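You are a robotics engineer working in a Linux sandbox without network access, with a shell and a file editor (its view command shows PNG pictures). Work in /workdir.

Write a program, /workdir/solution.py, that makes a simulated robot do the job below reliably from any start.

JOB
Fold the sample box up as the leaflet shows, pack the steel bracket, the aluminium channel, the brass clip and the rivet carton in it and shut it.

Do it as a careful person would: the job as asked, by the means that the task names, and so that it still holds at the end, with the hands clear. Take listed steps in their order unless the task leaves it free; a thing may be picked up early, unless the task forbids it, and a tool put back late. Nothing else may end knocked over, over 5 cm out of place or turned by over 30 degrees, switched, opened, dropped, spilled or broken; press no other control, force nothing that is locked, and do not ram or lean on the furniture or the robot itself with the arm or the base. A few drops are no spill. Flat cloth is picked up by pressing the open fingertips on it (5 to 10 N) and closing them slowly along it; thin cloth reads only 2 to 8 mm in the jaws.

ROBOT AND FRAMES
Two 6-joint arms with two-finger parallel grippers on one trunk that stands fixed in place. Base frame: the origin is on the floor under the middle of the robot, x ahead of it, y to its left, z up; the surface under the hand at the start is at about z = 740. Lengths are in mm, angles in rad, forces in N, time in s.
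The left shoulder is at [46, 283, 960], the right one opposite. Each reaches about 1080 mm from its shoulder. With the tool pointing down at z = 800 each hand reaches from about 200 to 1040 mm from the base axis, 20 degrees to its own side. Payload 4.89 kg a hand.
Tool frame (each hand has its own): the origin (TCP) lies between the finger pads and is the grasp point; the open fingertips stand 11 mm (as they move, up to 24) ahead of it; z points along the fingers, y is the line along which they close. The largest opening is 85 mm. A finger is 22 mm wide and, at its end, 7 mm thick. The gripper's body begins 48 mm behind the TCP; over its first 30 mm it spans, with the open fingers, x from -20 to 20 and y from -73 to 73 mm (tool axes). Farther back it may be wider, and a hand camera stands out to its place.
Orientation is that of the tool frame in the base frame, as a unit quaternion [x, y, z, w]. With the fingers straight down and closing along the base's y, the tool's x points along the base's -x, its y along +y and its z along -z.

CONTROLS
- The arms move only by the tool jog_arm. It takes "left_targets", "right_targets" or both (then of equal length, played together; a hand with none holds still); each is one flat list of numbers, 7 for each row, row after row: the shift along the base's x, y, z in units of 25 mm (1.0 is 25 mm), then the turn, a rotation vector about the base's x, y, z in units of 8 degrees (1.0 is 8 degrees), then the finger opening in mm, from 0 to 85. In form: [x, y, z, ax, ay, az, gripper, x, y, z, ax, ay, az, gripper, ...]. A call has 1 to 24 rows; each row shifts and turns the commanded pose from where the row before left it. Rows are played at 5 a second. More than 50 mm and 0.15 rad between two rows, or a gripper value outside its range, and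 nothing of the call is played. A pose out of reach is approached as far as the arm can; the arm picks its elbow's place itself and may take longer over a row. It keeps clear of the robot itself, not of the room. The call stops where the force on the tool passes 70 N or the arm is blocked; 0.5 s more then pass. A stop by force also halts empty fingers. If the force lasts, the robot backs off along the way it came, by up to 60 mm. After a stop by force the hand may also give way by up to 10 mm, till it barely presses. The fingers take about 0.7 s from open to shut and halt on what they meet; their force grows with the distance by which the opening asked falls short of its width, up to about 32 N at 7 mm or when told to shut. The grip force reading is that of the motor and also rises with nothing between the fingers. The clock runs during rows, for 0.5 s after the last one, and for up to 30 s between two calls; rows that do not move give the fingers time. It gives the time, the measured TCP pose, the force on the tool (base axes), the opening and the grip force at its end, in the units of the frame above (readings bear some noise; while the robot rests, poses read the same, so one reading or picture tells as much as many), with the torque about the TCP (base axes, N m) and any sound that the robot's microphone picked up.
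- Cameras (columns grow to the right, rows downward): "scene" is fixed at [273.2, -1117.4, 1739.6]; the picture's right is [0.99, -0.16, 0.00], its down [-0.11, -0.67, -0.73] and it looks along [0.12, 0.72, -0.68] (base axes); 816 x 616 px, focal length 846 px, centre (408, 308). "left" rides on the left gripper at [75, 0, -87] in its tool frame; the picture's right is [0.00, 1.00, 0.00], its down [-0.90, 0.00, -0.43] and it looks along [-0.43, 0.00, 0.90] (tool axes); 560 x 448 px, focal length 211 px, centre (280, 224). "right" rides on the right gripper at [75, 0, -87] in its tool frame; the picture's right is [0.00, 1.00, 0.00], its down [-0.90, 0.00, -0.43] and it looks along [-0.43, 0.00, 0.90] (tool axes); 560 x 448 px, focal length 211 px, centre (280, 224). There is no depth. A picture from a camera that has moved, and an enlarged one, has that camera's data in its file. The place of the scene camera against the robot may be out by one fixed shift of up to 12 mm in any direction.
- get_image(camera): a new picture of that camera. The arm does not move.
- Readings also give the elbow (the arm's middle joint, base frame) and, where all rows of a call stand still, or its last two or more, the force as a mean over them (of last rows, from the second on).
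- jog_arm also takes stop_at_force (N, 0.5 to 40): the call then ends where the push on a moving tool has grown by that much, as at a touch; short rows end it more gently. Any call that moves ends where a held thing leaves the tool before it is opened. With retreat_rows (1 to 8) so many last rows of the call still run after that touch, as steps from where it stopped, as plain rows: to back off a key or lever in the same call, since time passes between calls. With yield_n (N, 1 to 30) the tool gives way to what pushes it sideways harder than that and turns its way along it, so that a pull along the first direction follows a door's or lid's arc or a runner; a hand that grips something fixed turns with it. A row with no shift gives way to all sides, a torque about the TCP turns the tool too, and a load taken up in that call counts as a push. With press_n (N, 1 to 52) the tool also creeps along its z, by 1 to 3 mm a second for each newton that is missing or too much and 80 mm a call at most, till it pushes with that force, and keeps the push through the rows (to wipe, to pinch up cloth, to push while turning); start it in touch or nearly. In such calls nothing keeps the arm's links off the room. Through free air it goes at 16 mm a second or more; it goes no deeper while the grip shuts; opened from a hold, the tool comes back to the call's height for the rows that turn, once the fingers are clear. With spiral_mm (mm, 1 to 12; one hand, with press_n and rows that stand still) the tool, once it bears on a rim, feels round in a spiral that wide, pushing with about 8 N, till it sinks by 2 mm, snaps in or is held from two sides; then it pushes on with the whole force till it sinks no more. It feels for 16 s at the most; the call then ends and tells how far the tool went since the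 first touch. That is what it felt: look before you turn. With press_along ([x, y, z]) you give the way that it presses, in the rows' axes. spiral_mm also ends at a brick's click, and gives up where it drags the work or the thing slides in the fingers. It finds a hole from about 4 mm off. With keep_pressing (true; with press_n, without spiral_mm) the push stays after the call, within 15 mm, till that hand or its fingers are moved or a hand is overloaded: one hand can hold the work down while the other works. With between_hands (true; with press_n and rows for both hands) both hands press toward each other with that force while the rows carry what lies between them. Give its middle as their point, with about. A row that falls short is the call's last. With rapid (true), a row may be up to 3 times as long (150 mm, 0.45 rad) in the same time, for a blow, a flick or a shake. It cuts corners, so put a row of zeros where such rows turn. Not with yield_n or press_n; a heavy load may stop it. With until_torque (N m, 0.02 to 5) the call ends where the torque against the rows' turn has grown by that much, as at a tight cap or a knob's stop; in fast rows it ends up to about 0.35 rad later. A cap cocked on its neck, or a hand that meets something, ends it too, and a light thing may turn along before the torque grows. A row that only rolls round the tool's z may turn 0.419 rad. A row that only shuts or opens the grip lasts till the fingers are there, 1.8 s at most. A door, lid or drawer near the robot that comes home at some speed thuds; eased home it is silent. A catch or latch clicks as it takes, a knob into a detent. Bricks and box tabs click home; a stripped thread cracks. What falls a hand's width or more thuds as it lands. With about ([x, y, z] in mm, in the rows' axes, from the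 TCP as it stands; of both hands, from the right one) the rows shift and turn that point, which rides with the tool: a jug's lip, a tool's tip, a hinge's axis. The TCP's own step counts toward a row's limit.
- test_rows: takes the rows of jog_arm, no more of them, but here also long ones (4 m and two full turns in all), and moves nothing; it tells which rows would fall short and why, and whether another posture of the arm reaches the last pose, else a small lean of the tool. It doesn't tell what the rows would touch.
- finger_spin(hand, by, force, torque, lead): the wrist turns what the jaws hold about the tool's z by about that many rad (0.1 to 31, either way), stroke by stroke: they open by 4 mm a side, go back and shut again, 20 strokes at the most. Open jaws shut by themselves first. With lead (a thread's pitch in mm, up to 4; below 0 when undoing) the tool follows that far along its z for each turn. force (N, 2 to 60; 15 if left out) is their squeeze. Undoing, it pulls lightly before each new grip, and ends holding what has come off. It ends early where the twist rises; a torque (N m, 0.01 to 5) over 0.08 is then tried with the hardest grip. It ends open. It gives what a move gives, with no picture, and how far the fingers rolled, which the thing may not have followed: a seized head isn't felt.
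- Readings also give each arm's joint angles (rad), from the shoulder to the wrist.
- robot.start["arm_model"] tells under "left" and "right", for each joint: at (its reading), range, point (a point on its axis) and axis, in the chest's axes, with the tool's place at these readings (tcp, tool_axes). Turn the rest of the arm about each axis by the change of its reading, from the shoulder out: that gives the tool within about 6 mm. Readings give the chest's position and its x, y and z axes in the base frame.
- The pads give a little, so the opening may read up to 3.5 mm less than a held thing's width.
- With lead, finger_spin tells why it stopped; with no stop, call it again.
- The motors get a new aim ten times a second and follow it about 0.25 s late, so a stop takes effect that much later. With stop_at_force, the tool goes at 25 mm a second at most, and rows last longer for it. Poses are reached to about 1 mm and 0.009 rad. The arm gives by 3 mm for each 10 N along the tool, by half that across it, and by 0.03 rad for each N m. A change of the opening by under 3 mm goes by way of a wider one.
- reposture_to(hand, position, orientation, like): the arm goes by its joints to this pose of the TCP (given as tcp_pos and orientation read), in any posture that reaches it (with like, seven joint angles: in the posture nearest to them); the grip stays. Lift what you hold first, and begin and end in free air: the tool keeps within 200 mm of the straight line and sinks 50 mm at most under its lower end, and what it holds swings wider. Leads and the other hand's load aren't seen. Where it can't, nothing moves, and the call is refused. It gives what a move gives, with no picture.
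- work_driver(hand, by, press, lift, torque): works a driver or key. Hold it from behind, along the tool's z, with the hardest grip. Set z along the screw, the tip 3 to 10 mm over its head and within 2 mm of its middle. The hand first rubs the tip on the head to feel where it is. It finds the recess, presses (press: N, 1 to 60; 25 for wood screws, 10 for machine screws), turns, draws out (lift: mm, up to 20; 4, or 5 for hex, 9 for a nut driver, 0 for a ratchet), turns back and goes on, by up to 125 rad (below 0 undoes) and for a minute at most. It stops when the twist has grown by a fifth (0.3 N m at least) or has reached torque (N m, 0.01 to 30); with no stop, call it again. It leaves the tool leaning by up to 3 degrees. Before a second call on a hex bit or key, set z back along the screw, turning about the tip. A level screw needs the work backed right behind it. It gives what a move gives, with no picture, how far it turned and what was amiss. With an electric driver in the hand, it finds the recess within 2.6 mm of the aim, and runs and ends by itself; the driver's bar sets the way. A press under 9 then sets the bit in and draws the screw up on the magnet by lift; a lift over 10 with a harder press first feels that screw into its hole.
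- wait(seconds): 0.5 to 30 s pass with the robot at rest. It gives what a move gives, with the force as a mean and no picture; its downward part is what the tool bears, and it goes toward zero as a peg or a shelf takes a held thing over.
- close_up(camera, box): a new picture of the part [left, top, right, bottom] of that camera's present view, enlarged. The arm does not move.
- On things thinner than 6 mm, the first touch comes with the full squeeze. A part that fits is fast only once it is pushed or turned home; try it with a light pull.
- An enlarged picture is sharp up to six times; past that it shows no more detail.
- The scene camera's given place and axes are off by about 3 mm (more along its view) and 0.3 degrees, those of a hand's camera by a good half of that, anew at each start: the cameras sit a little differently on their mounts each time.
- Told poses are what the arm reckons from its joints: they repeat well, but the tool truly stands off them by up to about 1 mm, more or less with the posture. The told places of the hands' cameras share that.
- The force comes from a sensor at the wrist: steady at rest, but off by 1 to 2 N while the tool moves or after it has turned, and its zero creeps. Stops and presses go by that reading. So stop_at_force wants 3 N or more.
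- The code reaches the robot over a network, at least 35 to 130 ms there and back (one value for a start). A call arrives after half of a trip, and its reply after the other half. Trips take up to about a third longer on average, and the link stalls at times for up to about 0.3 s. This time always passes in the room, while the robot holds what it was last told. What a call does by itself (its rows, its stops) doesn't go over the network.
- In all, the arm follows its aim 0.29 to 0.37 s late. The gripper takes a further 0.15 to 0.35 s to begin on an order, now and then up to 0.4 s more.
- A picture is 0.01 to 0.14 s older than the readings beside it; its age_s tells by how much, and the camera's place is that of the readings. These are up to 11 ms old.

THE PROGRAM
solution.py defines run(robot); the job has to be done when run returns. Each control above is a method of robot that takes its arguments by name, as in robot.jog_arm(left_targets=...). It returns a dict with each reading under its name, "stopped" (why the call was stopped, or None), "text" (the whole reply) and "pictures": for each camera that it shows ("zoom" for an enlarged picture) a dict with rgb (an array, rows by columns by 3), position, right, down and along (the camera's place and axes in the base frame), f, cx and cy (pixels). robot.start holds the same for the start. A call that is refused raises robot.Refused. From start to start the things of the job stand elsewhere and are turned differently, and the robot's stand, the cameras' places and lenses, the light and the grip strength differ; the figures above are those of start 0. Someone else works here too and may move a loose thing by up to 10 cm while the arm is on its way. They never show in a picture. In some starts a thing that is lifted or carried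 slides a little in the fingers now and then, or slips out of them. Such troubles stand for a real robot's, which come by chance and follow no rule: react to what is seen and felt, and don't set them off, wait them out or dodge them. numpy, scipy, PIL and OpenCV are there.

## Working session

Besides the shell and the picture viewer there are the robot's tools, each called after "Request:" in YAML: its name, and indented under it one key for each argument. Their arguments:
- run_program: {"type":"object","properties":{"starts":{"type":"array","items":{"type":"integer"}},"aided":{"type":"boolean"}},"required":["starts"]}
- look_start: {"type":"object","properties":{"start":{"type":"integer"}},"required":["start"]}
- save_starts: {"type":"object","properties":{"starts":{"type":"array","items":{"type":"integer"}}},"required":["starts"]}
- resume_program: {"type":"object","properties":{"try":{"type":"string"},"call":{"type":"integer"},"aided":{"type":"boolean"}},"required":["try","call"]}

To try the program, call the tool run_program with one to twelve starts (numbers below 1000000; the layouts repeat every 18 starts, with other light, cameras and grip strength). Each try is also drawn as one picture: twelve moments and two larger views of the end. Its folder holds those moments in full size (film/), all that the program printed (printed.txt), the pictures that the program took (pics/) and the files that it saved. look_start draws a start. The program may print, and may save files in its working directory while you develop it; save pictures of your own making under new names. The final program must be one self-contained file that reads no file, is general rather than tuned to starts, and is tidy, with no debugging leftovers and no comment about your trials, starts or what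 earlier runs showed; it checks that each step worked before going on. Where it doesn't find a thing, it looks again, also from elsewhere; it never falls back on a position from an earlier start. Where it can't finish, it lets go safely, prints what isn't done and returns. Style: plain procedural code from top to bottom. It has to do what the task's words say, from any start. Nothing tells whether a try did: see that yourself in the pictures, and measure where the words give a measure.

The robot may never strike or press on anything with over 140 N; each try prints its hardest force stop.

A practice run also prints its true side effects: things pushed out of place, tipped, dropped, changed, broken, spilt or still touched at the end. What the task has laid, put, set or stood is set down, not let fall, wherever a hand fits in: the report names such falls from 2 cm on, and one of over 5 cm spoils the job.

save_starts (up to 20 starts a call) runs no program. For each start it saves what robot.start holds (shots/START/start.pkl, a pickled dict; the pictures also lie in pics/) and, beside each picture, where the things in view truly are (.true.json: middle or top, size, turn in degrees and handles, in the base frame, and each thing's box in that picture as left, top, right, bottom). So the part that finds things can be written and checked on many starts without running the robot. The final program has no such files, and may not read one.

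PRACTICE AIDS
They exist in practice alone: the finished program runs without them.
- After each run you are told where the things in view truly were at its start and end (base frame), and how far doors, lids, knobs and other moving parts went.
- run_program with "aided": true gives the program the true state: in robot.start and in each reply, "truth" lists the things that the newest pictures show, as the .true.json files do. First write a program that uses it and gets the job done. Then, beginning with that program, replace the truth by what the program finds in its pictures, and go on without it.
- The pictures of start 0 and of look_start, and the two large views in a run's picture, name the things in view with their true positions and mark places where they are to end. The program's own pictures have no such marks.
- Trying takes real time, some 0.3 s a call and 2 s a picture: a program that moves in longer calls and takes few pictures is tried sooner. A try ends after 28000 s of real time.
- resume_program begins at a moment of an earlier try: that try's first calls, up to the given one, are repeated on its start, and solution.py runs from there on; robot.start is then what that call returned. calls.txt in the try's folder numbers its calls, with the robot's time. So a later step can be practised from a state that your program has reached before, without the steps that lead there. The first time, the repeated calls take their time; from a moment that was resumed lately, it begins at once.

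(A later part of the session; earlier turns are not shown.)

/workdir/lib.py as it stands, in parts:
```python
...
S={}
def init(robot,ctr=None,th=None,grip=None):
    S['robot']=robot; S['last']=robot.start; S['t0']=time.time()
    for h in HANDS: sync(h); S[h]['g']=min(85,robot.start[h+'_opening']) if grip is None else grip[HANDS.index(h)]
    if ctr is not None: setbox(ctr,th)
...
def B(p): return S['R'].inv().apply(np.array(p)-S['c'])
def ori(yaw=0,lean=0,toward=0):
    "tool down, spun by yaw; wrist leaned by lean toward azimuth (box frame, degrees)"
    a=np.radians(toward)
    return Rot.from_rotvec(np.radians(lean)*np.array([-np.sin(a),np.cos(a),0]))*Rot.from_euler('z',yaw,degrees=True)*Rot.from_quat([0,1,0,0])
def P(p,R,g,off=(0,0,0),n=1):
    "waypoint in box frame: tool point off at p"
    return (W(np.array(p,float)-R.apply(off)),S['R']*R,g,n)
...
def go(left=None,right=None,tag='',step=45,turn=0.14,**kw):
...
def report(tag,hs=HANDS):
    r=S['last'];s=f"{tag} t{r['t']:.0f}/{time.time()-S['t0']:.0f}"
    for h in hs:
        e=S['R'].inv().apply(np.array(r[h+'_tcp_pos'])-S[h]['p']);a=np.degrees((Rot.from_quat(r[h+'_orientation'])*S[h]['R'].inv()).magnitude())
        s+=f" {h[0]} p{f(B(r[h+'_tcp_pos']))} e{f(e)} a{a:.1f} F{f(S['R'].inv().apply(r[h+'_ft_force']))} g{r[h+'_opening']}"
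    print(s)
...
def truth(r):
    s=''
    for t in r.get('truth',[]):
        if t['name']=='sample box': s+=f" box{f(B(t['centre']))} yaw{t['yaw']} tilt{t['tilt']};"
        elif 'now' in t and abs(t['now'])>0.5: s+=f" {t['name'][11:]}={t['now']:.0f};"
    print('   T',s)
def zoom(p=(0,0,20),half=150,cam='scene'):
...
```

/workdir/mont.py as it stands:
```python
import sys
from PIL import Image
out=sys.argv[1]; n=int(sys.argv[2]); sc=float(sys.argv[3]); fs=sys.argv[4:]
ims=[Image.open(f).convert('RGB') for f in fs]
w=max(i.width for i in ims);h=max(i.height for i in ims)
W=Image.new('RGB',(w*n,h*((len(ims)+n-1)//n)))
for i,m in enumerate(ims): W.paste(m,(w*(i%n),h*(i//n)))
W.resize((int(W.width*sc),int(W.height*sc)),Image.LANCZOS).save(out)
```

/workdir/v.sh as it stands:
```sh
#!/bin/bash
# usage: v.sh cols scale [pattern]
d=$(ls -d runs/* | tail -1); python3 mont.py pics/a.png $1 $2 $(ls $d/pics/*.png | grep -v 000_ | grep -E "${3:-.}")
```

Request:
run_program:
  starts: [10]
  aided: true

```text
start 10: the program ran to its end; ended at 18 s after 17 calls; force stops 0; side effects: sample box is still touched; picture: runs/008_start10/film.png
truly, at the start (base frame, mm): sample box middle [458.0, -70.0, 741.0], turned 179.0 degrees; steel bracket middle [309.0, 122.0, 749.0], turned 63.0 degrees; sample box inside top [458.0, -72.0, 743.0], turned 179.0 degrees; aluminium channel middle [380.0, 311.0, 749.0], turned -77.0 degrees; brass clip middle [407.0, 166.0, 749.0], turned 112.0 degrees; rivet carton middle [293.0, 238.0, 749.0], turned -120.0 degrees; box leaflet middle [763.0, -105.0, 873.0], turned -83.0 degrees; sample box left side middle [564.0, -73.0, 741.0], turned to 0.0 degrees (shut 90.0, open 0.0); sample box left back ear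 middle [561.0, -183.0, 741.0], turned to 0.0 degrees (shut 90.0, open 0.0); sample box inner wall middle [462.0, 95.0, 741.0], turned to 0.0 degrees (shut 90.0, open 0.0); sample box left front ear middle [566.0, 40.0, 741.0], turned to -0.0 degrees (shut 90.0, open 0.0); sample box wall top middle [461.0, 68.0, 741.0], turned to -0.0 degrees (shut 90.0, open 0.0); sample box back wall middle [455.0, -181.0, 741.0], turned to -0.0 degrees (shut 90.0, open 0.0); sample box left lid wing middle [548.0, -292.0, 741.0], turned to 0.0 degrees (shut 90.0, open 0.0); sample box front wall middle [461.0, 40.0, 741.0], turned to -0.0 degrees (shut 90.0, open 0.0); sample box lid middle [453.0, -286.0, 741.0], turned to 0.0 degrees (shut 90.0, open 0.0)
truly, at the end (base frame, mm): sample box middle [460.0, -70.0, 741.0], turned 179.0 degrees; sample box inside top [460.0, -72.0, 743.0], turned 179.0 degrees; sample box right side middle [355.0, -69.0, 741.0], turned to 0.0 degrees (shut 90.0, open 0.0); sample box right back ear middle [353.0, -179.0, 741.0], turned to 0.0 degrees (shut 90.0, open 0.0); sample box left side middle [566.0, -72.0, 741.0], turned to 0.1 degrees (shut 90.0, open 0.0); sample box back wall middle [458.0, -181.0, 742.0], turned to 0.2 degrees (shut 90.0, open 0.0); sample box front wall middle [462.0, 40.0, 742.0], turned to 0.0 degrees (shut 90.0, open 0.0); sample box left back ear middle [564.0, -182.0, 742.0], turned to 0.1 degrees (shut 90.0, open 0.0); sample box left front ear middle [568.0, 40.0, 742.0], turned to 0.0 degrees (shut 90.0, open 0.0); sample box right front ear middle [357.0, 44.0, 742.0], turned to -0.0 degrees (shut 90.0, open 0.0); sample box inner wall middle [463.0, 95.0, 742.0], turned to -0.0 degrees (shut 90.0, open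 0.0); sample box right lid wing middle [361.0, -288.0, 742.0], turned to -0.0 degrees (shut 90.0, open 0.0); sample box lid middle [456.0, -287.0, 742.0], turned to -0.2 degrees (shut 90.0, open 0.0); sample box left lid wing middle [552.0, -291.0, 742.0], turned to 0.0 degrees (shut 90.0, open 0.0); box leaflet middle [763.0, -105.0, 873.0], turned -83.0 degrees; sample box lid flap middle [455.0, -388.0, 742.0], turned to -0.0 degrees (shut 90.0, open 0.0)
truly, parts that move: sample box left side turns from 90 (shut) to 0 (open) degrees: 0 at the start, 0 to 0.1 on the way, 0.1 at the end; sample box left back ear turns from 90 (shut) to 0 (open) degrees: 0 at the start, 0 to 0.1 on the way, 0.1 at the end; sample box inner wall turns from 90 (shut) to 0 (open) degrees: 0 at the start, 0 to 0 on the way, -0 at the end; sample box left front ear turns from 90 (shut) to 0 (open) degrees: -0 at the start, -0 to -0 on the way, 0 at the end; sample box wall top turns from 90 (shut) to 0 (open) degrees: -0 at the start, -0 to -0 on the way, -0 at the end; sample box back wall turns from 90 (shut) to 0 (open) degrees: -0 at the start, -0 to 0.2 on the way, 0.2 at the end; sample box left lid wing turns from 90 (shut) to 0 (open) degrees: 0 at the start, 0 to 0 on the way, 0 at the end; sample box front wall turns from 90 (shut) to 0 (open) degrees: -0 at the start, -0 to -0 on the way, 0 at the end
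L press t7/8 l p(15.8,-4.7,16.9) e(0.8,-0.2,11.4) a0.4 F(0.0,-1.0,26.3) g85.7
w t10/15 l p(15.8,-4.7,16.9) e(0.8,-0.2,11.4) a0.4 F(-0.1,-0.5,26.7) g85.7 r p(-143.2,-49.6,24.7) e(-0.2,0.4,0.2) a0.1 F(-0.6,2.1,-2.3) g0.0
push t11/19 l p(15.8,-4.7,16.9) e(0.8,-0.2,11.4) a0.4 F(0.2,-0.7,26.3) g85.7 r p(-134.8,-49.9,24.1) e(-0.8,0.1,-0.4) a0.2 F(-1.5,1.4,-0.8) g0.0
w t12/21 l p(15.8,-4.7,16.9) e(0.8,-0.2,11.4) a0.4 F(-0.2,-0.8,26.3) g85.7 r p(-134.8,-49.9,24.1) e(-0.8,0.1,-0.4) a0.2 F(-1.6,2.0,-1.2) g0.0
w t14/24 l p(15.8,-4.7,16.9) e(0.8,-0.2,11.4) a0.4 F(-0.1,-0.7,26.2) g85.7 r p(-134.7,-49.9,24.1) e(-0.7,0.1,-0.4) a0.2 F(-1.8,1.9,-1.1) g0.0
w t16/28 l p(15.9,-4.7,16.9) e(0.9,-0.2,11.4) a0.4 F(0.0,-0.8,26.0) g85.7 r p(-134.7,-49.9,24.1) e(-0.7,0.1,-0.4) a0.2 F(-1.7,1.9,-1.7) g0.0
   T  box(0.0,0.0,1.0) yaw179.0 tilt0;
fast t18/33 l p(17.2,-4.6,16.8) e(2.2,-0.1,11.3) a0.5 F(1.1,-1.2,25.6) g85.7 r p(-117.1,-50.3,51.9) e(-0.1,-0.3,-0.1) a0.1 F(-0.8,1.7,-3.0) g0.0
   T  box(2.0,0.0,1.0) yaw179.0 tilt0;
```

```bash
cd /workdir; ./v.sh 3 0.6
```

```text
(no output)
```

View /workdir/pics/a.png

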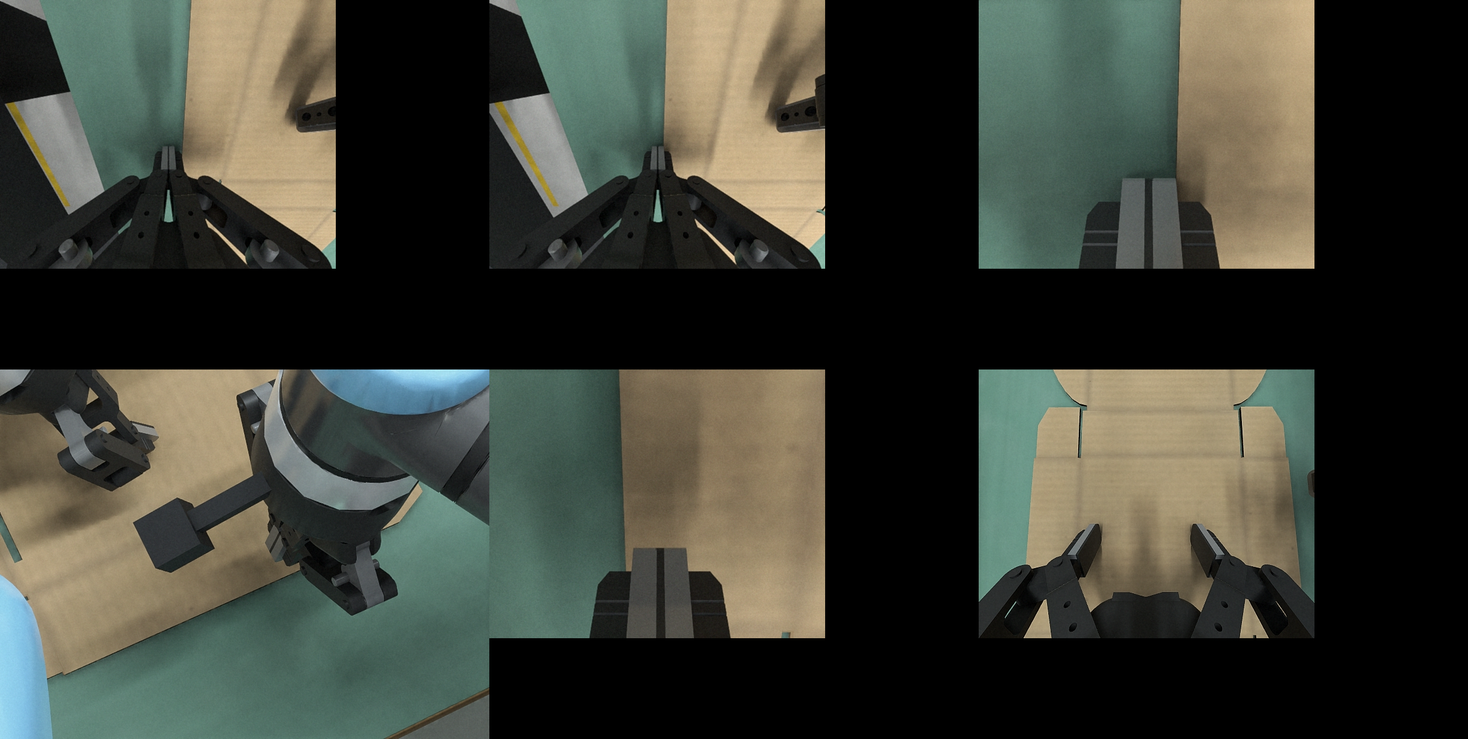

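```bash
cd /workdir; cat >> lib.py <<'E'
def w(s=0.5,tag='w'):
    S['last']=S['robot'].wait(seconds=s);report(tag)
E
cat > solution.py <<'E'
import sys; sys.path.insert(0,'/workdir')
from lib import *
def run(robot):
    init(robot,(458,-70),-1.4)
    RL=ori(90,30,90);T85=(0,0,11)
    go(left=P((15,-10,120),RL,85,T85),right=P((-170,-50,150),ori(-90),60),tag=None)
    go(left=P((15,-10,15),RL,85,T85),tag=None)
    go(left=P((15,-10,-4),RL,85,T85,n=6),tag='L press')
    RR,g,C=ori(-90,10,180),40,(0,-20,22)
    Y=-70
    go(right=P((-134,Y,6),RR,g,C),tag=None)
    go(right=P((-134,Y,-3),RR,g,C,n=8),stop_at_force=3,tag='touch')
    z=(B(S['right']['p'])+RR.apply(C))[2];print('z',z)
    for x,dz in ((-130,0),(-128,0),(-126,0),(-124,0),(-124,3),(-123,7),(-121,14)):
        go(right=P((x,Y,z+dz),RR,g,C,n=2),tag=None);w(.5,f'{x},{dz}')
        truth(robot.close_up(camera='right',box=[200,190,320,286]))
    go(right=P((-140,Y,60),RR,g,C,n=2),tag=None)
    for R,g in ((ori(-90),20),(ori(0),0)):
        go(right=P((-20,-110,40),R,g,n=5),tag='show')
        zoom((-20,-110,35),32,'left')
E
```

```text
(no output)
```

Request:
run_program:
  starts: [10]
  aided: true

```text
start 10: the program ran to its end; ended at 32 s after 33 calls; force stops 0; side effects: sample box is still touched; picture: runs/009_start10/film.png
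truly, at the start (base frame, mm): sample box middle [458.0, -70.0, 741.0], turned 179.0 degrees; steel bracket middle [309.0, 122.0, 749.0], turned 63.0 degrees; sample box inside top [458.0, -72.0, 743.0], turned 179.0 degrees; aluminium channel middle [380.0, 311.0, 749.0], turned -77.0 degrees; brass clip middle [407.0, 166.0, 749.0], turned 112.0 degrees; rivet carton middle [293.0, 238.0, 749.0], turned -120.0 degrees; box leaflet middle [763.0, -105.0, 873.0], turned -83.0 degrees; sample box left side middle [564.0, -73.0, 741.0], turned to 0.0 degrees (shut 90.0, open 0.0); sample box left back ear middle [561.0, -183.0, 741.0], turned to 0.0 degrees (shut 90.0, open 0.0); sample box inner wall middle [462.0, 95.0, 741.0], turned to 0.0 degrees (shut 90.0, open 0.0); sample box left front ear middle [566.0, 40.0, 741.0], turned to -0.0 degrees (shut 90.0, open 0.0); sample box wall top middle [461.0, 68.0, 741.0], turned to -0.0 degrees (shut 90.0, open 0.0); sample box back wall middle [455.0, -181.0, 741.0], turned to -0.0 degrees (shut 90.0, open 0.0); sample box left lid wing middle [548.0, -292.0, 741.0], turned to 0.0 degrees (shut 90.0, open 0.0); sample box front wall middle [461.0, 40.0, 741.0], turned to -0.0 degrees (shut 90.0, open 0.0); sample box lid middle [453.0, -286.0, 741.0], turned to 0.0 degrees (shut 90.0, open 0.0)
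truly, at the end (base frame, mm): sample box middle [461.0, -70.0, 741.0], turned 179.0 degrees; sample box inside top [461.0, -71.0, 743.0], turned 179.0 degrees; sample box back wall middle [460.0, -180.0, 741.0], turned to 0.0 degrees (shut 90.0, open 0.0); sample box right back ear middle [355.0, -179.0, 742.0], turned to 0.0 degrees (shut 90.0, open 0.0); sample box left side middle [567.0, -71.0, 742.0], turned to 0.0 degrees (shut 90.0, open 0.0); sample box lid middle [459.0, -286.0, 741.0], turned to -0.0 degrees (shut 90.0, open 0.0); sample box front wall middle [463.0, 41.0, 741.0], turned to 0.0 degrees (shut 90.0, open 0.0); sample box right side middle [356.0, -68.0, 742.0], turned to 0.7 degrees (shut 90.0, open 0.0); sample box right lid wing middle [363.0, -288.0, 741.0], turned to 0.0 degrees (shut 90.0, open 0.0); sample box left back ear middle [566.0, -181.0, 742.0], turned to 0.0 degrees (shut 90.0, open 0.0); sample box left front ear middle [568.0, 42.0, 742.0], turned to -0.0 degrees (shut 90.0, open 0.0); sample box right front ear middle [357.0, 44.0, 742.0], turned to 0.0 degrees (shut 90.0, open 0.0); sample box left lid wing middle [555.0, -290.0, 741.0], turned to 0.0 degrees (shut 90.0, open 0.0); sample box inner wall middle [463.0, 95.0, 742.0], turned to -0.0 degrees (shut 90.0, open 0.0); sample box lid flap middle [458.0, -387.0, 741.0], turned to 0.0 degrees (shut 90.0, open 0.0); box leaflet middle [763.0, -105.0, 873.0], turned -83.0 degrees
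truly, parts that move: sample box left side turns from 90 (shut) to 0 (open) degrees: 0 at the start, 0 to 0 on the way, 0 at the end; sample box left back ear turns from 90 (shut) to 0 (open) degrees: 0 at the start, 0 to 0 on the way, 0 at the end; sample box inner wall turns from 90 (shut) to 0 (open) degrees: 0 at the start, 0 to 0 on the way, -0 at the end; sample box left front ear turns from 90 (shut) to 0 (open) degrees: -0 at the start, -0 to -0 on the way, -0 at the end; sample box wall top turns from 90 (shut) to 0 (open) degrees: -0 at the start, -0 to -0 on the way, -0 at the end; sample box back wall turns from 90 (shut) to 0 (open) degrees: -0 at the start, -0 to 0.1 on the way, 0 at the end; sample box left lid wing turns from 90 (shut) to 0 (open) degrees: 0 at the start, 0 to 0 on the way, 0 at the end; sample box front wall turns from 90 (shut) to 0 (open) degrees: -0 at the start, -0 to -0 on the way, 0 at the end
L press t7/8 l p(15.6,-4.4,16.9) e(0.6,0.1,11.4) a0.5 F(0.0,-0.8,26.7) g85.7
   ! stopped in row 7 (right hand): touch
touch t10/15 r p(-118.4,-69.6,26.8) e(-0.3,0.4,4.7) a0.2 F(0.4,0.0,0.3) g40.3
z 1.6612658803927651
-130,0 t12/18 l p(15.7,-4.3,17.6) e(0.7,0.2,12.1) a0.5 F(1.1,-1.9,3.6) g85.3 r p(-114.0,-70.4,26.9) e(0.1,-0.4,0.1) a0.3 F(0.6,-0.1,0.5) g40.3
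   T  box(0.0,0.0,1.0) yaw179.0 tilt0;
-128,0 t14/24 l p(15.9,-4.3,17.6) e(0.9,0.2,12.1) a0.5 F(2.3,-1.6,3.6) g85.3 r p(-112.0,-70.5,26.9) e(0.1,-0.5,0.1) a0.3 F(-1.6,0.2,-0.5) g40.7
   T  box(0.0,0.0,1.0) yaw179.0 tilt0;
-126,0 t16/29 l p(15.8,-4.1,17.6) e(0.8,0.4,12.1) a0.5 F(1.8,-1.1,3.0) g85.3 r p(-110.0,-70.2,27.0) e(0.1,-0.2,0.2) a0.3 F(-1.2,-1.1,-0.1) g40.7
   T  box(2.0,0.0,1.0) yaw179.0 tilt0;
-124,0 t19/35 l p(15.9,-4.2,17.6) e(0.9,0.3,12.1) a0.5 F(2.6,-1.0,2.9) g85.3 r p(-108.6,-70.0,26.7) e(-0.5,0.0,-0.1) a0.1 F(-3.0,-0.5,2.0) g41.0
   T  box(3.0,0.1,1.0) yaw179.0 tilt0;
-124,3 t21/41 l p(15.9,-4.3,17.6) e(0.9,0.2,12.1) a0.5 F(1.9,-1.1,3.0) g85.3 r p(-108.1,-70.6,29.6) e(0.0,-0.6,-0.2) a0.3 F(0.1,0.0,-0.7) g40.3
   T  box(4.0,0.1,1.0) yaw179.0 tilt0; right side=1;
-123,7 t23/45 l p(15.9,-4.3,17.6) e(0.9,0.2,12.1) a0.5 F(1.9,-0.9,2.8) g85.3 r p(-106.6,-70.3,33.3) e(0.5,-0.3,-0.5) a0.3 F(0.3,-0.1,-1.1) g40.3
   T  box(4.0,0.1,1.0) yaw179.0 tilt0; right side=1;
-121,14 t26/50 l p(15.9,-4.3,17.6) e(0.9,0.2,12.1) a0.5 F(2.0,-0.8,3.0) g85.3 r p(-104.7,-70.5,40.6) e(0.4,-0.5,-0.2) a0.3 F(0.0,0.0,-0.8) g40.3
   T  box(4.0,0.1,1.0) yaw179.0 tilt0; right side=1;
show t29/58 r p(-19.6,-110.0,39.8) e(0.4,-0.0,-0.2) a0.2 F(-0.3,-0.3,-0.1) g20.5
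   T  box(3.0,0.1,1.0) yaw179.0 tilt0; right side=1;
show t32/67 r p(-20.6,-110.4,39.8) e(-0.6,-0.4,-0.2) a0.5 F(-0.0,-2.4,3.0) g0.0
   T  box(3.0,0.1,1.0) yaw179.0 tilt0; right side=1;
```

```bash
cd /workdir; ./v.sh 3 0.55 zoom
```

```text
(no output)
```

View /workdir/pics/a.png

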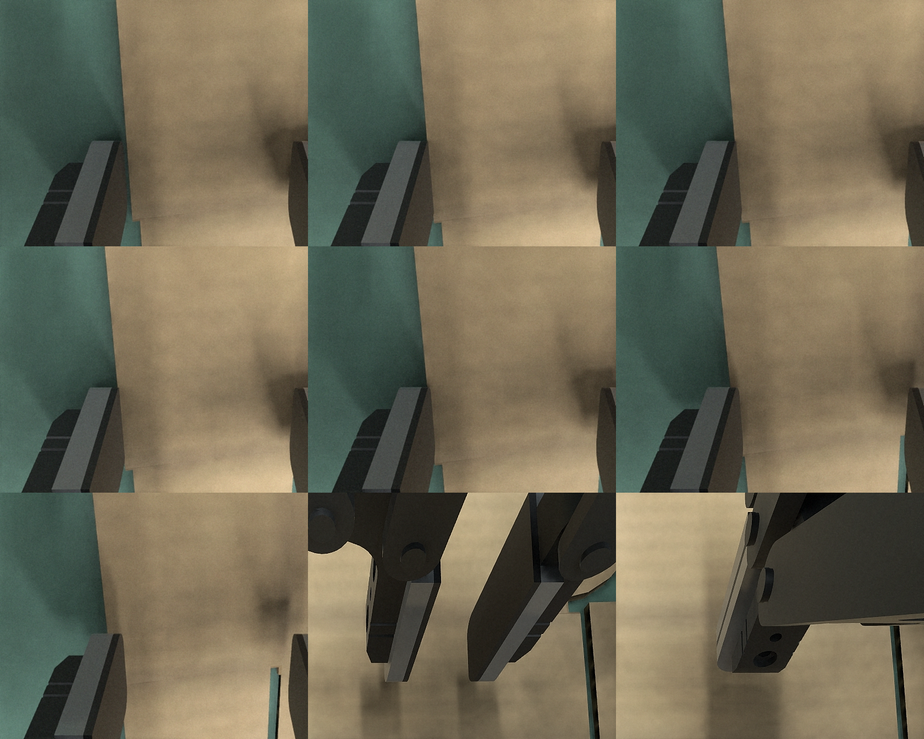

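```bash
cd /workdir; cat > solution.py <<'E'
import sys; sys.path.insert(0,'/workdir')
from lib import *
def run(robot):
    init(robot,(458,-70),-1.4)
    RL=ori(90,30,90);T85=(0,0,11)
    go(left=P((15,30,120),RL,85,T85),right=P((-170,-50,150),ori(-90),60),tag=None)
    RR,g,C=ori(-90,10,180),40,(0,-20,22)
    Y=-60
    go(left=P((15,30,15),RL,85,T85),right=P((-134,Y,6),RR,g,C),tag=None)
    go(right=P((-134,Y,-3),RR,g,C,n=8),stop_at_force=3,tag='touch')
    z=(B(S['right']['p'])+RR.apply(C))[2];print('z',z)
    go(left=P((15,30,-4),RL,85,T85,n=6),tag='L press')
    def look(): truth(robot.close_up(camera='right',box=[180,170,380,330]))
    for x,dz in ((-130,0),(-126,0),(-126,3),(-125.5,7),(-124,14),(-120,22),(-113,31),(-105,36),(-92,36),(-83,36),(-120,36)):
        go(right=P((x,Y,z+dz),RR,g,C,n=2),tag=f'{x},{dz}')
        look()
    report('end')
E
```

```text
(no output)
```

Request:
run_program:
  starts: [10]
  aided: true

```text
start 10: the program ran to its end; ended at 22 s after 26 calls; force stops 0; side effects: sample box is still touched; picture: runs/010_start10/film.png
truly, at the start (base frame, mm): sample box middle [458.0, -70.0, 741.0], turned 179.0 degrees; steel bracket middle [309.0, 122.0, 749.0], turned 63.0 degrees; sample box inside top [458.0, -72.0, 743.0], turned 179.0 degrees; aluminium channel middle [380.0, 311.0, 749.0], turned -77.0 degrees; brass clip middle [407.0, 166.0, 749.0], turned 112.0 degrees; rivet carton middle [293.0, 238.0, 749.0], turned -120.0 degrees; box leaflet middle [763.0, -105.0, 873.0], turned -83.0 degrees; sample box left side middle [564.0, -73.0, 741.0], turned to 0.0 degrees (shut 90.0, open 0.0); sample box left back ear middle [561.0, -183.0, 741.0], turned to 0.0 degrees (shut 90.0, open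 0.0); sample box inner wall middle [462.0, 95.0, 741.0], turned to 0.0 degrees (shut 90.0, open 0.0); sample box left front ear middle [566.0, 40.0, 741.0], turned to -0.0 degrees (shut 90.0, open 0.0); sample box wall top middle [461.0, 68.0, 741.0], turned to -0.0 degrees (shut 90.0, open 0.0); sample box back wall middle [455.0, -181.0, 741.0], turned to -0.0 degrees (shut 90.0, open 0.0); sample box left lid wing middle [548.0, -292.0, 741.0], turned to 0.0 degrees (shut 90.0, open 0.0); sample box front wall middle [461.0, 40.0, 741.0], turned to -0.0 degrees (shut 90.0, open 0.0); sample box lid middle [453.0, -286.0, 741.0], turned to 0.0 degrees (shut 90.0, open 0.0)
truly, at the end (base frame, mm): sample box middle [458.0, -70.0, 741.0], turned 179.0 degrees; steel bracket middle [309.0, 122.0, 749.0], turned 63.0 degrees; sample box inside top [458.0, -72.0, 743.0], turned 179.0 degrees; aluminium channel middle [380.0, 311.0, 749.0], turned -77.0 degrees; brass clip middle [407.0, 166.0, 749.0], turned 112.0 degrees; rivet carton middle [293.0, 238.0, 749.0], turned -120.0 degrees; sample box front wall middle [461.0, 40.0, 741.0], turned to 0.0 degrees (shut 90.0, open 0.0); sample box right back ear middle [350.0, -178.0, 742.0], turned to 0.0 degrees (shut 90.0, open 0.0); sample box right side middle [353.0, -68.0, 742.0], turned to 0.4 degrees (shut 90.0, open 0.0); sample box left side middle [564.0, -73.0, 741.0], turned to 0.0 degrees (shut 90.0, open 0.0); sample box wall top middle [462.0, 68.0, 742.0], turned to -0.0 degrees (shut 90.0, open 0.0); sample box left front ear middle [566.0, 40.0, 742.0], turned to 0.0 degrees (shut 90.0, open 0.0); sample box inner wall middle [462.0, 95.0, 742.0], turned to -0.0 degrees (shut 90.0, open 0.0); sample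 box back wall middle [456.0, -181.0, 741.0], turned to 0.0 degrees (shut 90.0, open 0.0); sample box right front ear middle [355.0, 44.0, 742.0], turned to 0.0 degrees (shut 90.0, open 0.0); sample box right lid wing middle [358.0, -288.0, 741.0], turned to 0.0 degrees (shut 90.0, open 0.0)
truly, parts that move: sample box left side turns from 90 (shut) to 0 (open) degrees: 0 at the start, 0 to 0 on the way, 0 at the end; sample box left back ear turns from 90 (shut) to 0 (open) degrees: 0 at the start, 0 to 0 on the way, 0 at the end; sample box inner wall turns from 90 (shut) to 0 (open) degrees: 0 at the start, 0 to 0 on the way, -0 at the end; sample box left front ear turns from 90 (shut) to 0 (open) degrees: -0 at the start, -0 to -0 on the way, 0 at the end; sample box wall top turns from 90 (shut) to 0 (open) degrees: -0 at the start, -0 to -0 on the way, -0 at the end; sample box back wall turns from 90 (shut) to 0 (open) degrees: -0 at the start, -0 to -0 on the way, 0 at the end; sample box left lid wing turns from 90 (shut) to 0 (open) degrees: 0 at the start, 0 to 0 on the way, 0 at the end; sample box front wall turns from 90 (shut) to 0 (open) degrees: -0 at the start, -0 to -0 on the way, 0 at the end
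   ! stopped in row 6 (right hand): touch
touch t6/7 r p(-118.4,-60.1,26.6) e(-0.2,-0.1,4.5) a0.3 F(0.2,-0.1,0.4) g40.3
z 1.4612658803928333
L press t8/10 l p(14.2,35.4,16.9) e(-0.8,-0.1,11.4) a0.2 F(-3.6,0.3,28.4) g85.7
-130,0 t10/11 r p(-114.4,-60.5,27.0) e(-0.2,-0.5,0.4) a0.3 F(-0.3,-0.1,0.0) g40.3
   T  box(0.0,0.0,1.0) yaw179.0 tilt0;
-126,0 t11/14 r p(-112.0,-60.4,26.7) e(-1.8,-0.4,0.1) a0.2 F(-4.3,-1.9,-0.4) g41.0
   T  box(0.0,0.0,1.0) yaw179.0 tilt0;
-126,3 t12/17 r p(-111.8,-60.1,28.8) e(-1.6,-0.1,-0.8) a0.2 F(-2.9,-1.6,-1.5) g41.0
   T  box(0.0,0.0,1.0) yaw179.0 tilt0; right side=2;
-125.5,7 t13/20 r p(-111.0,-60.1,32.3) e(-1.3,-0.1,-1.3) a0.2 F(-4.2,-0.6,-2.6) g41.0
   T  box(0.0,0.0,1.0) yaw179.0 tilt0; right side=6;
-124,14 t14/22 r p(-108.4,-59.8,40.6) e(-0.2,0.2,0.0) a0.4 F(-0.1,-0.2,-1.2) g40.3
   T  box(0.0,0.0,1.0) yaw179.0 tilt0;
-120,22 t16/25 r p(-104.7,-59.8,49.0) e(-0.5,0.2,0.4) a0.4 F(0.6,-0.8,-0.8) g40.3
   T  box(0.0,0.0,1.0) yaw179.0 tilt0;
-113,31 t17/28 r p(-97.5,-59.9,58.0) e(-0.3,0.1,0.4) a0.3 F(-0.1,-0.4,-0.9) g40.3
   T  box(0.0,0.0,1.0) yaw179.0 tilt0;
-105,36 t18/30 r p(-89.6,-59.5,62.7) e(-0.4,0.5,0.1) a0.4 F(-0.4,-0.4,-0.8) g40.3
   T  box(0.0,0.0,1.0) yaw179.0 tilt0;
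-92,36 t19/33 r p(-76.2,-59.6,62.3) e(-0.0,0.4,-0.3) a0.4 F(-0.1,-0.2,-0.5) g40.3
   T  box(0.0,0.0,1.0) yaw179.0 tilt0;
-83,36 t21/35 r p(-67.4,-59.8,62.7) e(-0.2,0.2,0.1) a0.4 F(-0.2,-0.4,-0.9) g40.3
   T  box(0.0,0.0,1.0) yaw179.0 tilt0;
-120,36 t22/38 r p(-104.5,-60.0,62.6) e(-0.3,0.0,0.0) a0.4 F(0.6,-0.1,-0.7) g40.3
   T  box(0.0,0.0,1.0) yaw179.0 tilt0;
end t22/39 l p(14.7,35.4,16.9) e(-0.3,-0.1,11.4) a0.2 F(-1.5,-0.0,27.3) g85.7 r p(-104.5,-60.0,62.6) e(-0.3,0.0,0.0) a0.4 F(0.6,-0.1,-0.7) g40.3
```

```bash
cd /workdir; cat > solution.py <<'E'
import sys; sys.path.insert(0,'/workdir')
from lib import *
def run(robot):
    init(robot,(458,-70),-1.4)
    RL=ori(90,30,90);T85=(0,0,11)
    go(left=P((15,30,120),RL,85,T85),right=P((-170,-50,150),ori(-90),60),tag=None)
    RR,g,C=ori(-90,6,180),60,(0,-30,19)
    Y=-60
    go(left=P((15,30,15),RL,85,T85),right=P((-134,Y,6),RR,g,C),tag=None)
    go(right=P((-134,Y,-3),RR,g,C,n=8),stop_at_force=3,tag='touch')
    z=(B(S['right']['p'])+RR.apply(C))[2]-0.5;print('z',z)
    go(left=P((15,30,-9),RL,85,T85,n=6),tag='L press')
    def look(): truth(robot.close_up(camera='right',box=[180,170,380,330]))
    def arc(a,pre): a=np.radians(a);r=48.5-pre; return P((-81.5-r*np.cos(a),Y,z+r*np.sin(a)),RR,g,C)
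    go(right=[arc(0,p) for p in (0,3,6,8)],tag='pre');look()
    go(right=[arc(a,8) for a in (4,10,18,26)],tag='26');look()
    go(right=[arc(a,8) for a in (34,42,50)],tag='50');look()
    go(right=P((-135,Y,40),RR,g,C),tag='off');look()
    go(right=[P((-135,Y,6),RR,g,C),P((-125,Y,8),RR,g,C),P((-110,Y,22),RR,g,C),P((-95,Y,32),RR,g,C)],tag='under');look()
    for x in (-83,-70):
        go(right=P((x,Y,32),RR,g,C,n=3),tag=f'{x}');look()
        go(right=P((-115,Y,32),RR,g,C,n=3),tag='off');look()
    report('end')
E
```

```text
(no output)
```

Request:
run_program:
  starts: [10]
  aided: true

```text
start 10: the program ran to its end; ended at 22 s after 22 calls; force stops 0; side effects: sample box is still touched; picture: runs/011_start10/film.png
truly, at the start (base frame, mm): sample box middle [458.0, -70.0, 741.0], turned 179.0 degrees; steel bracket middle [309.0, 122.0, 749.0], turned 63.0 degrees; sample box inside top [458.0, -72.0, 743.0], turned 179.0 degrees; aluminium channel middle [380.0, 311.0, 749.0], turned -77.0 degrees; brass clip middle [407.0, 166.0, 749.0], turned 112.0 degrees; rivet carton middle [293.0, 238.0, 749.0], turned -120.0 degrees; box leaflet middle [763.0, -105.0, 873.0], turned -83.0 degrees; sample box left side middle [564.0, -73.0, 741.0], turned to 0.0 degrees (shut 90.0, open 0.0); sample box left back ear middle [561.0, -183.0, 741.0], turned to 0.0 degrees (shut 90.0, open 0.0); sample box inner wall middle [462.0, 95.0, 741.0], turned to 0.0 degrees (shut 90.0, open 0.0); sample box left front ear middle [566.0, 40.0, 741.0], turned to -0.0 degrees (shut 90.0, open 0.0); sample box wall top middle [461.0, 68.0, 741.0], turned to -0.0 degrees (shut 90.0, open 0.0); sample box back wall middle [455.0, -181.0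, 741.0], turned to -0.0 degrees (shut 90.0, open 0.0); sample box left lid wing middle [548.0, -292.0, 741.0], turned to 0.0 degrees (shut 90.0, open 0.0); sample box front wall middle [461.0, 40.0, 741.0], turned to -0.0 degrees (shut 90.0, open 0.0); sample box lid middle [453.0, -286.0, 741.0], turned to 0.0 degrees (shut 90.0, open 0.0)
truly, at the end (base frame, mm): sample box middle [460.0, -71.0, 741.0], turned 179.0 degrees; steel bracket middle [309.0, 122.0, 749.0], turned 63.0 degrees; sample box inside top [460.0, -72.0, 743.0], turned 179.0 degrees; aluminium channel middle [380.0, 311.0, 749.0], turned -77.0 degrees; brass clip middle [407.0, 166.0, 749.0], turned 112.0 degrees; rivet carton middle [293.0, 238.0, 749.0], turned -120.0 degrees; sample box right back ear middle [352.0, -179.0, 741.0], turned to 0.0 degrees (shut 90.0, open 0.0); sample box front wall middle [462.0, 40.0, 741.0], turned to 0.0 degrees (shut 90.0, open 0.0); sample box right side middle [354.0, -69.0, 741.0], turned to 0.0 degrees (shut 90.0, open 0.0); sample box left side middle [565.0, -72.0, 741.0], turned to 0.0 degrees (shut 90.0, open 0.0); sample box wall top middle [462.0, 68.0, 742.0], turned to -0.0 degrees (shut 90.0, open 0.0); sample box back wall middle [458.0, -181.0, 741.0], turned to 0.0 degrees (shut 90.0, open 0.0); sample box left front ear middle [567.0, 40.0, 742.0], turned to 0.0 degrees (shut 90.0, open 0.0); sample box inner wall middle [462.0, 95.0, 742.0], turned to -0.0 degrees (shut 90.0, open 0.0); sample box right front ear middle [356.0, 44.0, 742.0], turned to 0.0 degrees (shut 90.0, open 0.0); sample box right lid wing middle [360.0, -288.0, 742.0], turned to -0.0 degrees (shut 90.0, open 0.0)
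truly, parts that move: sample box left side turns from 90 (shut) to 0 (open) degrees: 0 at the start, 0 to 0 on the way, 0 at the end; sample box left back ear turns from 90 (shut) to 0 (open) degrees: 0 at the start, 0 to 0 on the way, 0 at the end; sample box inner wall turns from 90 (shut) to 0 (open) degrees: 0 at the start, 0 to 0 on the way, -0 at the end; sample box left front ear turns from 90 (shut) to 0 (open) degrees: -0 at the start, -0 to -0 on the way, 0 at the end; sample box wall top turns from 90 (shut) to 0 (open) degrees: -0 at the start, -0 to -0 on the way, -0 at the end; sample box back wall turns from 90 (shut) to 0 (open) degrees: -0 at the start, -0 to -0 on the way, 0 at the end; sample box left lid wing turns from 90 (shut) to 0 (open) degrees: 0 at the start, 0 to 0 on the way, 0 at the end; sample box front wall turns from 90 (shut) to 0 (open) degrees: -0 at the start, -0 to -0 on the way, 0 at the end
   ! stopped in row 7 (right hand): touch
touch t7/6 r p(-106.2,-60.0,22.6) e(-0.0,-0.0,3.6) a0.1 F(-0.0,0.4,0.2) g60.5
z 0.06823008997321978
L press t9/9 l p(14.5,35.1,16.9) e(-0.5,-0.4,16.4) a0.3 F(-5.0,0.5,38.6) g85.7
pre t10/12 r p(-98.0,-60.7,21.8) e(-3.9,-0.7,-0.3) a0.6 F(-8.6,-0.5,0.9) g62.3
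   T  box(1.0,0.0,1.0) yaw179.0 tilt0;
26 t12/15 r p(-90.3,-60.0,39.9) e(-0.2,-0.0,0.0) a0.1 F(-0.2,-0.2,-0.5) g60.5
   T  box(2.0,-1.0,1.0) yaw179.0 tilt0;
50 t13/18 r p(-80.4,-60.0,53.4) e(-0.7,0.0,0.3) a0.1 F(-0.5,-0.3,-0.8) g60.5
   T  box(2.0,-1.0,1.0) yaw179.0 tilt0;
off t14/20 r p(-107.7,-59.9,62.1) e(-0.5,0.1,0.1) a0.1 F(0.2,-0.2,-1.3) g60.5
   T  box(2.0,-1.0,1.0) yaw179.0 tilt0;
under t16/23 r p(-67.8,-60.1,54.1) e(-0.6,-0.1,0.1) a0.1 F(0.0,-0.1,-0.5) g60.5
   T  box(2.0,-1.0,1.0) yaw179.0 tilt0;
-83 t18/26 r p(-55.4,-59.9,54.2) e(-0.2,0.1,0.2) a0.2 F(-0.6,-0.2,-0.4) g60.5
   T  box(2.0,-1.0,1.0) yaw179.0 tilt0;
off t19/29 r p(-87.7,-59.8,54.6) e(-0.5,0.2,0.6) a0.1 F(0.2,-0.3,-0.4) g60.5
   T  box(2.0,-1.0,1.0) yaw179.0 tilt0;
-70 t20/32 r p(-42.4,-59.6,54.3) e(-0.2,0.4,0.3) a0.1 F(-0.4,0.1,-0.7) g60.5
   T  box(2.0,-1.0,1.0) yaw179.0 tilt0;
off t22/34 r p(-87.6,-59.8,53.8) e(-0.4,0.2,-0.2) a0.1 F(0.5,-0.1,-0.6) g60.5
   T  box(2.0,-1.0,1.0) yaw179.0 tilt0;
end t22/35 l p(16.0,35.3,16.9) e(1.0,-0.2,16.4) a0.4 F(-1.1,0.1,37.0) g85.7 r p(-87.6,-59.8,53.8) e(-0.4,0.2,-0.2) a0.1 F(0.5,-0.1,-0.6) g60.5
```

```bash
cd /workdir; cat > solution.py <<'E'
import sys; sys.path.insert(0,'/workdir')
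from lib import *
def run(robot):
    init(robot,(458,-70),-1.4)
    RL=ori(90,30,90);T85=(0,0,11)
    go(left=P((-55,40,120),RL,85,T85),right=P((-110,-150,150),ori(0),60),tag=None)
    RR,g,C=ori(0,10,-90),60,(0,-30,19)
    X=-110
    go(left=P((-55,40,15),RL,85,T85),right=P((X,-143,6),RR,g,C),tag=None)
    go(right=P((X,-143,-3),RR,g,C,n=8),stop_at_force=3,tag='touch')
    z=(B(S['right']['p'])+RR.apply(C))[2]-0.3;print('z',z)
    go(left=P((-55,40,-6),RL,85,T85,n=6),tag='L press')
    def look(): zoom((-100,-100,10),70,'left')
    def arc(a,pre): a=np.radians(a);r=55.5-pre; return P((X,-83.5-r*np.cos(a),z+r*np.sin(a)),RR,g,C)
    go(right=[arc(0,p) for p in (0,3,6)],tag='pre');look()
    for A in ((2,4),(7,10),(15,20),(26,33),(40,48)):
        go(right=[arc(a,6) for a in A],tag=f'{A}');look()
    go(right=P((X,-145,40),RR,g,C),tag='off');look()
    go(right=[P((X,-145,5),RR,g,C),P((X,-130,6),RR,g,C),P((X,-115,22),RR,g,C),P((X,-100,32),RR,g,C)],tag='under');look()
    for y in (-85,-67):
        go(right=P((X,y,32),RR,g,C,n=3),tag=f'{y}');look()
        go(right=P((X,-130,32),RR,g,C,n=3),tag='off');look()
    report('end')
E
```

```text
(no output)
```

Request:
run_program:
  starts: [10]
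  aided: true

```text
start 10: the program ran to its end; ended at 26 s after 40 calls; force stops 0; side effects: sample box is still touched; sample box right side is still touched; picture: runs/012_start10/film.png
truly, at the start (base frame, mm): sample box middle [458.0, -70.0, 741.0], turned 179.0 degrees; steel bracket middle [309.0, 122.0, 749.0], turned 63.0 degrees; sample box inside top [458.0, -72.0, 743.0], turned 179.0 degrees; aluminium channel middle [380.0, 311.0, 749.0], turned -77.0 degrees; brass clip middle [407.0, 166.0, 749.0], turned 112.0 degrees; rivet carton middle [293.0, 238.0, 749.0], turned -120.0 degrees; box leaflet middle [763.0, -105.0, 873.0], turned -83.0 degrees; sample box left side middle [564.0, -73.0, 741.0], turned to 0.0 degrees (shut 90.0, open 0.0); sample box left back ear middle [561.0, -183.0, 741.0], turned to 0.0 degrees (shut 90.0, open 0.0); sample box inner wall middle [462.0, 95.0, 741.0], turned to 0.0 degrees (shut 90.0, open 0.0); sample box left front ear middle [566.0, 40.0, 741.0], turned to -0.0 degrees (shut 90.0, open 0.0); sample box wall top middle [461.0, 68.0, 741.0], turned to -0.0 degrees (shut 90.0, open 0.0); sample box back wall middle [455.0, -181.0, 741.0], turned to -0.0 degrees (shut 90.0, open 0.0); sample box left lid wing middle [548.0, -292.0, 741.0], turned to 0.0 degrees (shut 90.0, open 0.0); sample box front wall middle [461.0, 40.0, 741.0], turned to -0.0 degrees (shut 90.0, open 0.0); sample box lid middle [453.0, -286.0, 741.0], turned to 0.0 degrees (shut 90.0, open 0.0)
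truly, at the end (base frame, mm): sample box middle [458.0, -70.0, 741.0], turned 178.0 degrees; sample box inside top [458.0, -72.0, 743.0], turned 178.0 degrees; brass clip middle [407.0, 166.0, 749.0], turned 112.0 degrees; sample box right back ear middle [350.0, -165.0, 764.0], turned to 58.2 degrees (shut 90.0, open 0.0); sample box right side middle [353.0, -67.0, 741.0], turned to -0.0 degrees (shut 90.0, open 0.0); sample box right front ear middle [356.0, 45.0, 742.0], turned to 0.1 degrees (shut 90.0, open 0.0); sample box front wall middle [461.0, 41.0, 741.0], turned to 0.0 degrees (shut 90.0, open 0.0); sample box wall top middle [462.0, 68.0, 742.0], turned to -0.0 degrees (shut 90.0, open 0.0); sample box back wall middle [455.0, -181.0, 742.0], turned to 0.0 degrees (shut 90.0, open 0.0); sample box right lid wing middle [357.0, -287.0, 742.0], turned to 0.0 degrees (shut 90.0, open 0.0); sample box inner wall middle [463.0, 95.0, 742.0], turned to -0.0 degrees (shut 90.0, open 0.0); sample box lid middle [452.0, -286.0, 742.0], turned to -0.0 degrees (shut 90.0, open 0.0); sample box left side middle [564.0, -73.0, 741.0], turned to 0.0 degrees (shut 90.0, open 0.0); sample box left front ear middle [567.0, 39.0, 742.0], turned to 0.0 degrees (shut 90.0, open 0.0); sample box left back ear middle [561.0, -183.0, 742.0], turned to 0.0 degrees (shut 90.0, open 0.0); sample box left lid wing middle [548.0, -292.0, 742.0], turned to -0.0 degrees (shut 90.0, open 0.0)
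truly, parts that move: sample box left side turns from 90 (shut) to 0 (open) degrees: 0 at the start, 0 to 0 on the way, 0 at the end; sample box left back ear turns from 90 (shut) to 0 (open) degrees: 0 at the start, 0 to 0 on the way, 0 at the end; sample box inner wall turns from 90 (shut) to 0 (open) degrees: 0 at the start, 0 to 0 on the way, -0 at the end; sample box left front ear turns from 90 (shut) to 0 (open) degrees: -0 at the start, -0 to -0 on the way, 0 at the end; sample box wall top turns from 90 (shut) to 0 (open) degrees: -0 at the start, -0 to -0 on the way, -0 at the end; sample box back wall turns from 90 (shut) to 0 (open) degrees: -0 at the start, -0 to -0 on the way, 0 at the end; sample box left lid wing turns from 90 (shut) to 0 (open) degrees: 0 at the start, 0 to 0 on the way, -0 at the end; sample box front wall turns from 90 (shut) to 0 (open) degrees: -0 at the start, -0 to -0 on the way, 0 at the end
   ! stopped in row 7 (right hand): touch
touch t7/6 r p(-109.9,-116.8,24.9) e(0.1,-0.1,4.0) a0.1 F(0.3,0.1,0.1) g60.5
z 0.6792073627601141
L press t8/9 l p(-55.4,45.4,16.8) e(-0.4,-0.1,13.3) a0.3 F(-4.4,0.4,34.9) g85.7
pre t10/11 r p(-110.5,-110.0,24.8) e(-0.5,-3.3,0.2) a0.6 F(-0.6,-10.6,0.2) g62.6
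   T  box(0.0,0.0,1.0) yaw179.0 tilt0;
(2, 4) t11/15 r p(-110.7,-109.5,27.7) e(-0.7,-2.9,-0.4) a0.6 F(0.6,-11.2,0.4) g62.6
   T  box(0.0,0.0,1.0) yaw179.0 tilt0; right back ear=4;
(7, 10) t12/18 r p(-110.7,-108.9,33.4) e(-0.7,-2.9,0.2) a0.6 F(-0.3,-10.2,0.8) g62.6
   T  box(0.0,0.0,1.0) yaw179.0 tilt0; right back ear=10;
(15, 20) t14/22 r p(-110.5,-106.8,41.6) e(-0.5,-3.1,0.1) a0.6 F(-0.2,-9.0,1.4) g62.3
   T  box(0.0,0.0,1.0) yaw179.0 tilt0; right back ear=19;
(26, 33) t15/26 r p(-110.7,-101.4,52.5) e(-0.7,-2.7,0.9) a0.7 F(-1.2,-8.6,3.5) g62.3
   T  box(0.0,0.0,1.0) yaw179.0 tilt0; right back ear=31;
(40, 48) t16/29 r p(-110.7,-93.0,63.7) e(-0.7,-2.7,2.3) a0.7 F(-0.9,-7.6,5.7) g62.3
   T  box(0.0,0.0,1.0) yaw179.0 tilt0; right back ear=46;
off t17/32 r p(-110.3,-118.7,64.5) e(-0.3,0.0,0.6) a0.2 F(0.2,0.0,-0.5) g60.5
   T  box(0.0,0.0,1.0) yaw178.0 tilt0; right back ear=18;
under t20/37 r p(-110.0,-74.1,55.9) e(-0.0,-0.4,-0.0) a0.2 F(-0.2,-0.7,-0.8) g60.5
   T  box(0.0,0.0,1.0) yaw178.0 tilt0; right back ear=69;
-85 t21/41 r p(-109.3,-59.2,55.9) e(0.7,-0.4,-0.0) a0.3 F(0.1,-1.6,-0.5) g60.5
   T  box(0.0,0.0,1.0) yaw178.0 tilt0; right back ear=87;
off t23/45 r p(-109.7,-104.0,56.1) e(0.3,-0.3,0.2) a0.2 F(0.5,-0.1,-0.2) g60.5
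   T  box(0.0,0.0,1.0) yaw178.0 tilt0; right back ear=42;
-67 t24/49 r p(-109.6,-41.3,55.7) e(0.4,-0.5,-0.2) a0.4 F(-0.1,-0.7,-0.1) g60.5
   T  box(0.0,0.0,1.0) yaw178.0 tilt0; right back ear=118;
off t26/53 r p(-110.0,-103.9,55.9) e(0.0,-0.2,-0.0) a0.2 F(0.0,0.0,-0.4) g60.5
   T  box(0.0,0.0,1.0) yaw178.0 tilt0; right back ear=58;
end t26/55 l p(-54.9,45.5,16.8) e(0.1,-0.0,13.3) a0.4 F(-2.5,1.3,34.4) g85.7 r p(-110.0,-103.9,55.9) e(0.0,-0.2,-0.0) a0.2 F(0.0,0.0,-0.4) g60.5
```

```bash
cd /workdir; cat > solution.py <<'E'
import sys; sys.path.insert(0,'/workdir')
from lib import *
def run(robot):
    init(robot,(458,-70),-1.4)
    RL=ori(90,30,90);T85=(0,0,11)
    go(left=P((70,-20,120),RL,85,T85),right=P((-170,-50,150),ori(-90),85),tag=None)
    RR,g,C=ori(-90,12,180),85,(0,-42.5,12)
    Y=-30
    go(left=P((70,-20,15),RL,85,T85),right=P((-134,Y,6),RR,g,C),tag=None)
    go(right=P((-134,Y,-3),RR,g,C,n=8),stop_at_force=3,tag='touch')
    z=(B(S['right']['p'])+RR.apply(C))[2]-0.5;print('z',z)
    go(left=P((70,-20,-12),RL,85,T85,n=6),tag='L press')
    def look(): truth(robot.close_up(camera='right',box=[140,130,420,354]))
    def arc(a,pre): a=np.radians(a);r=48.5-pre; return P((-81.5-r*np.cos(a),Y,z+r*np.sin(a)),RR,g,C)
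    go(right=[arc(0,p) for p in (0,4,8,11)],tag='pre');look()
    for A in ((2,4),(7,10),(13,16),(20,24),(30,36),(43,50)):
        go(right=[arc(a,11) for a in A],tag=f'{A}');look()
    go(right=P((-135,Y,40),RR,g,C),tag='off');look()
    report('end')
E
```

```text
(no output)
```

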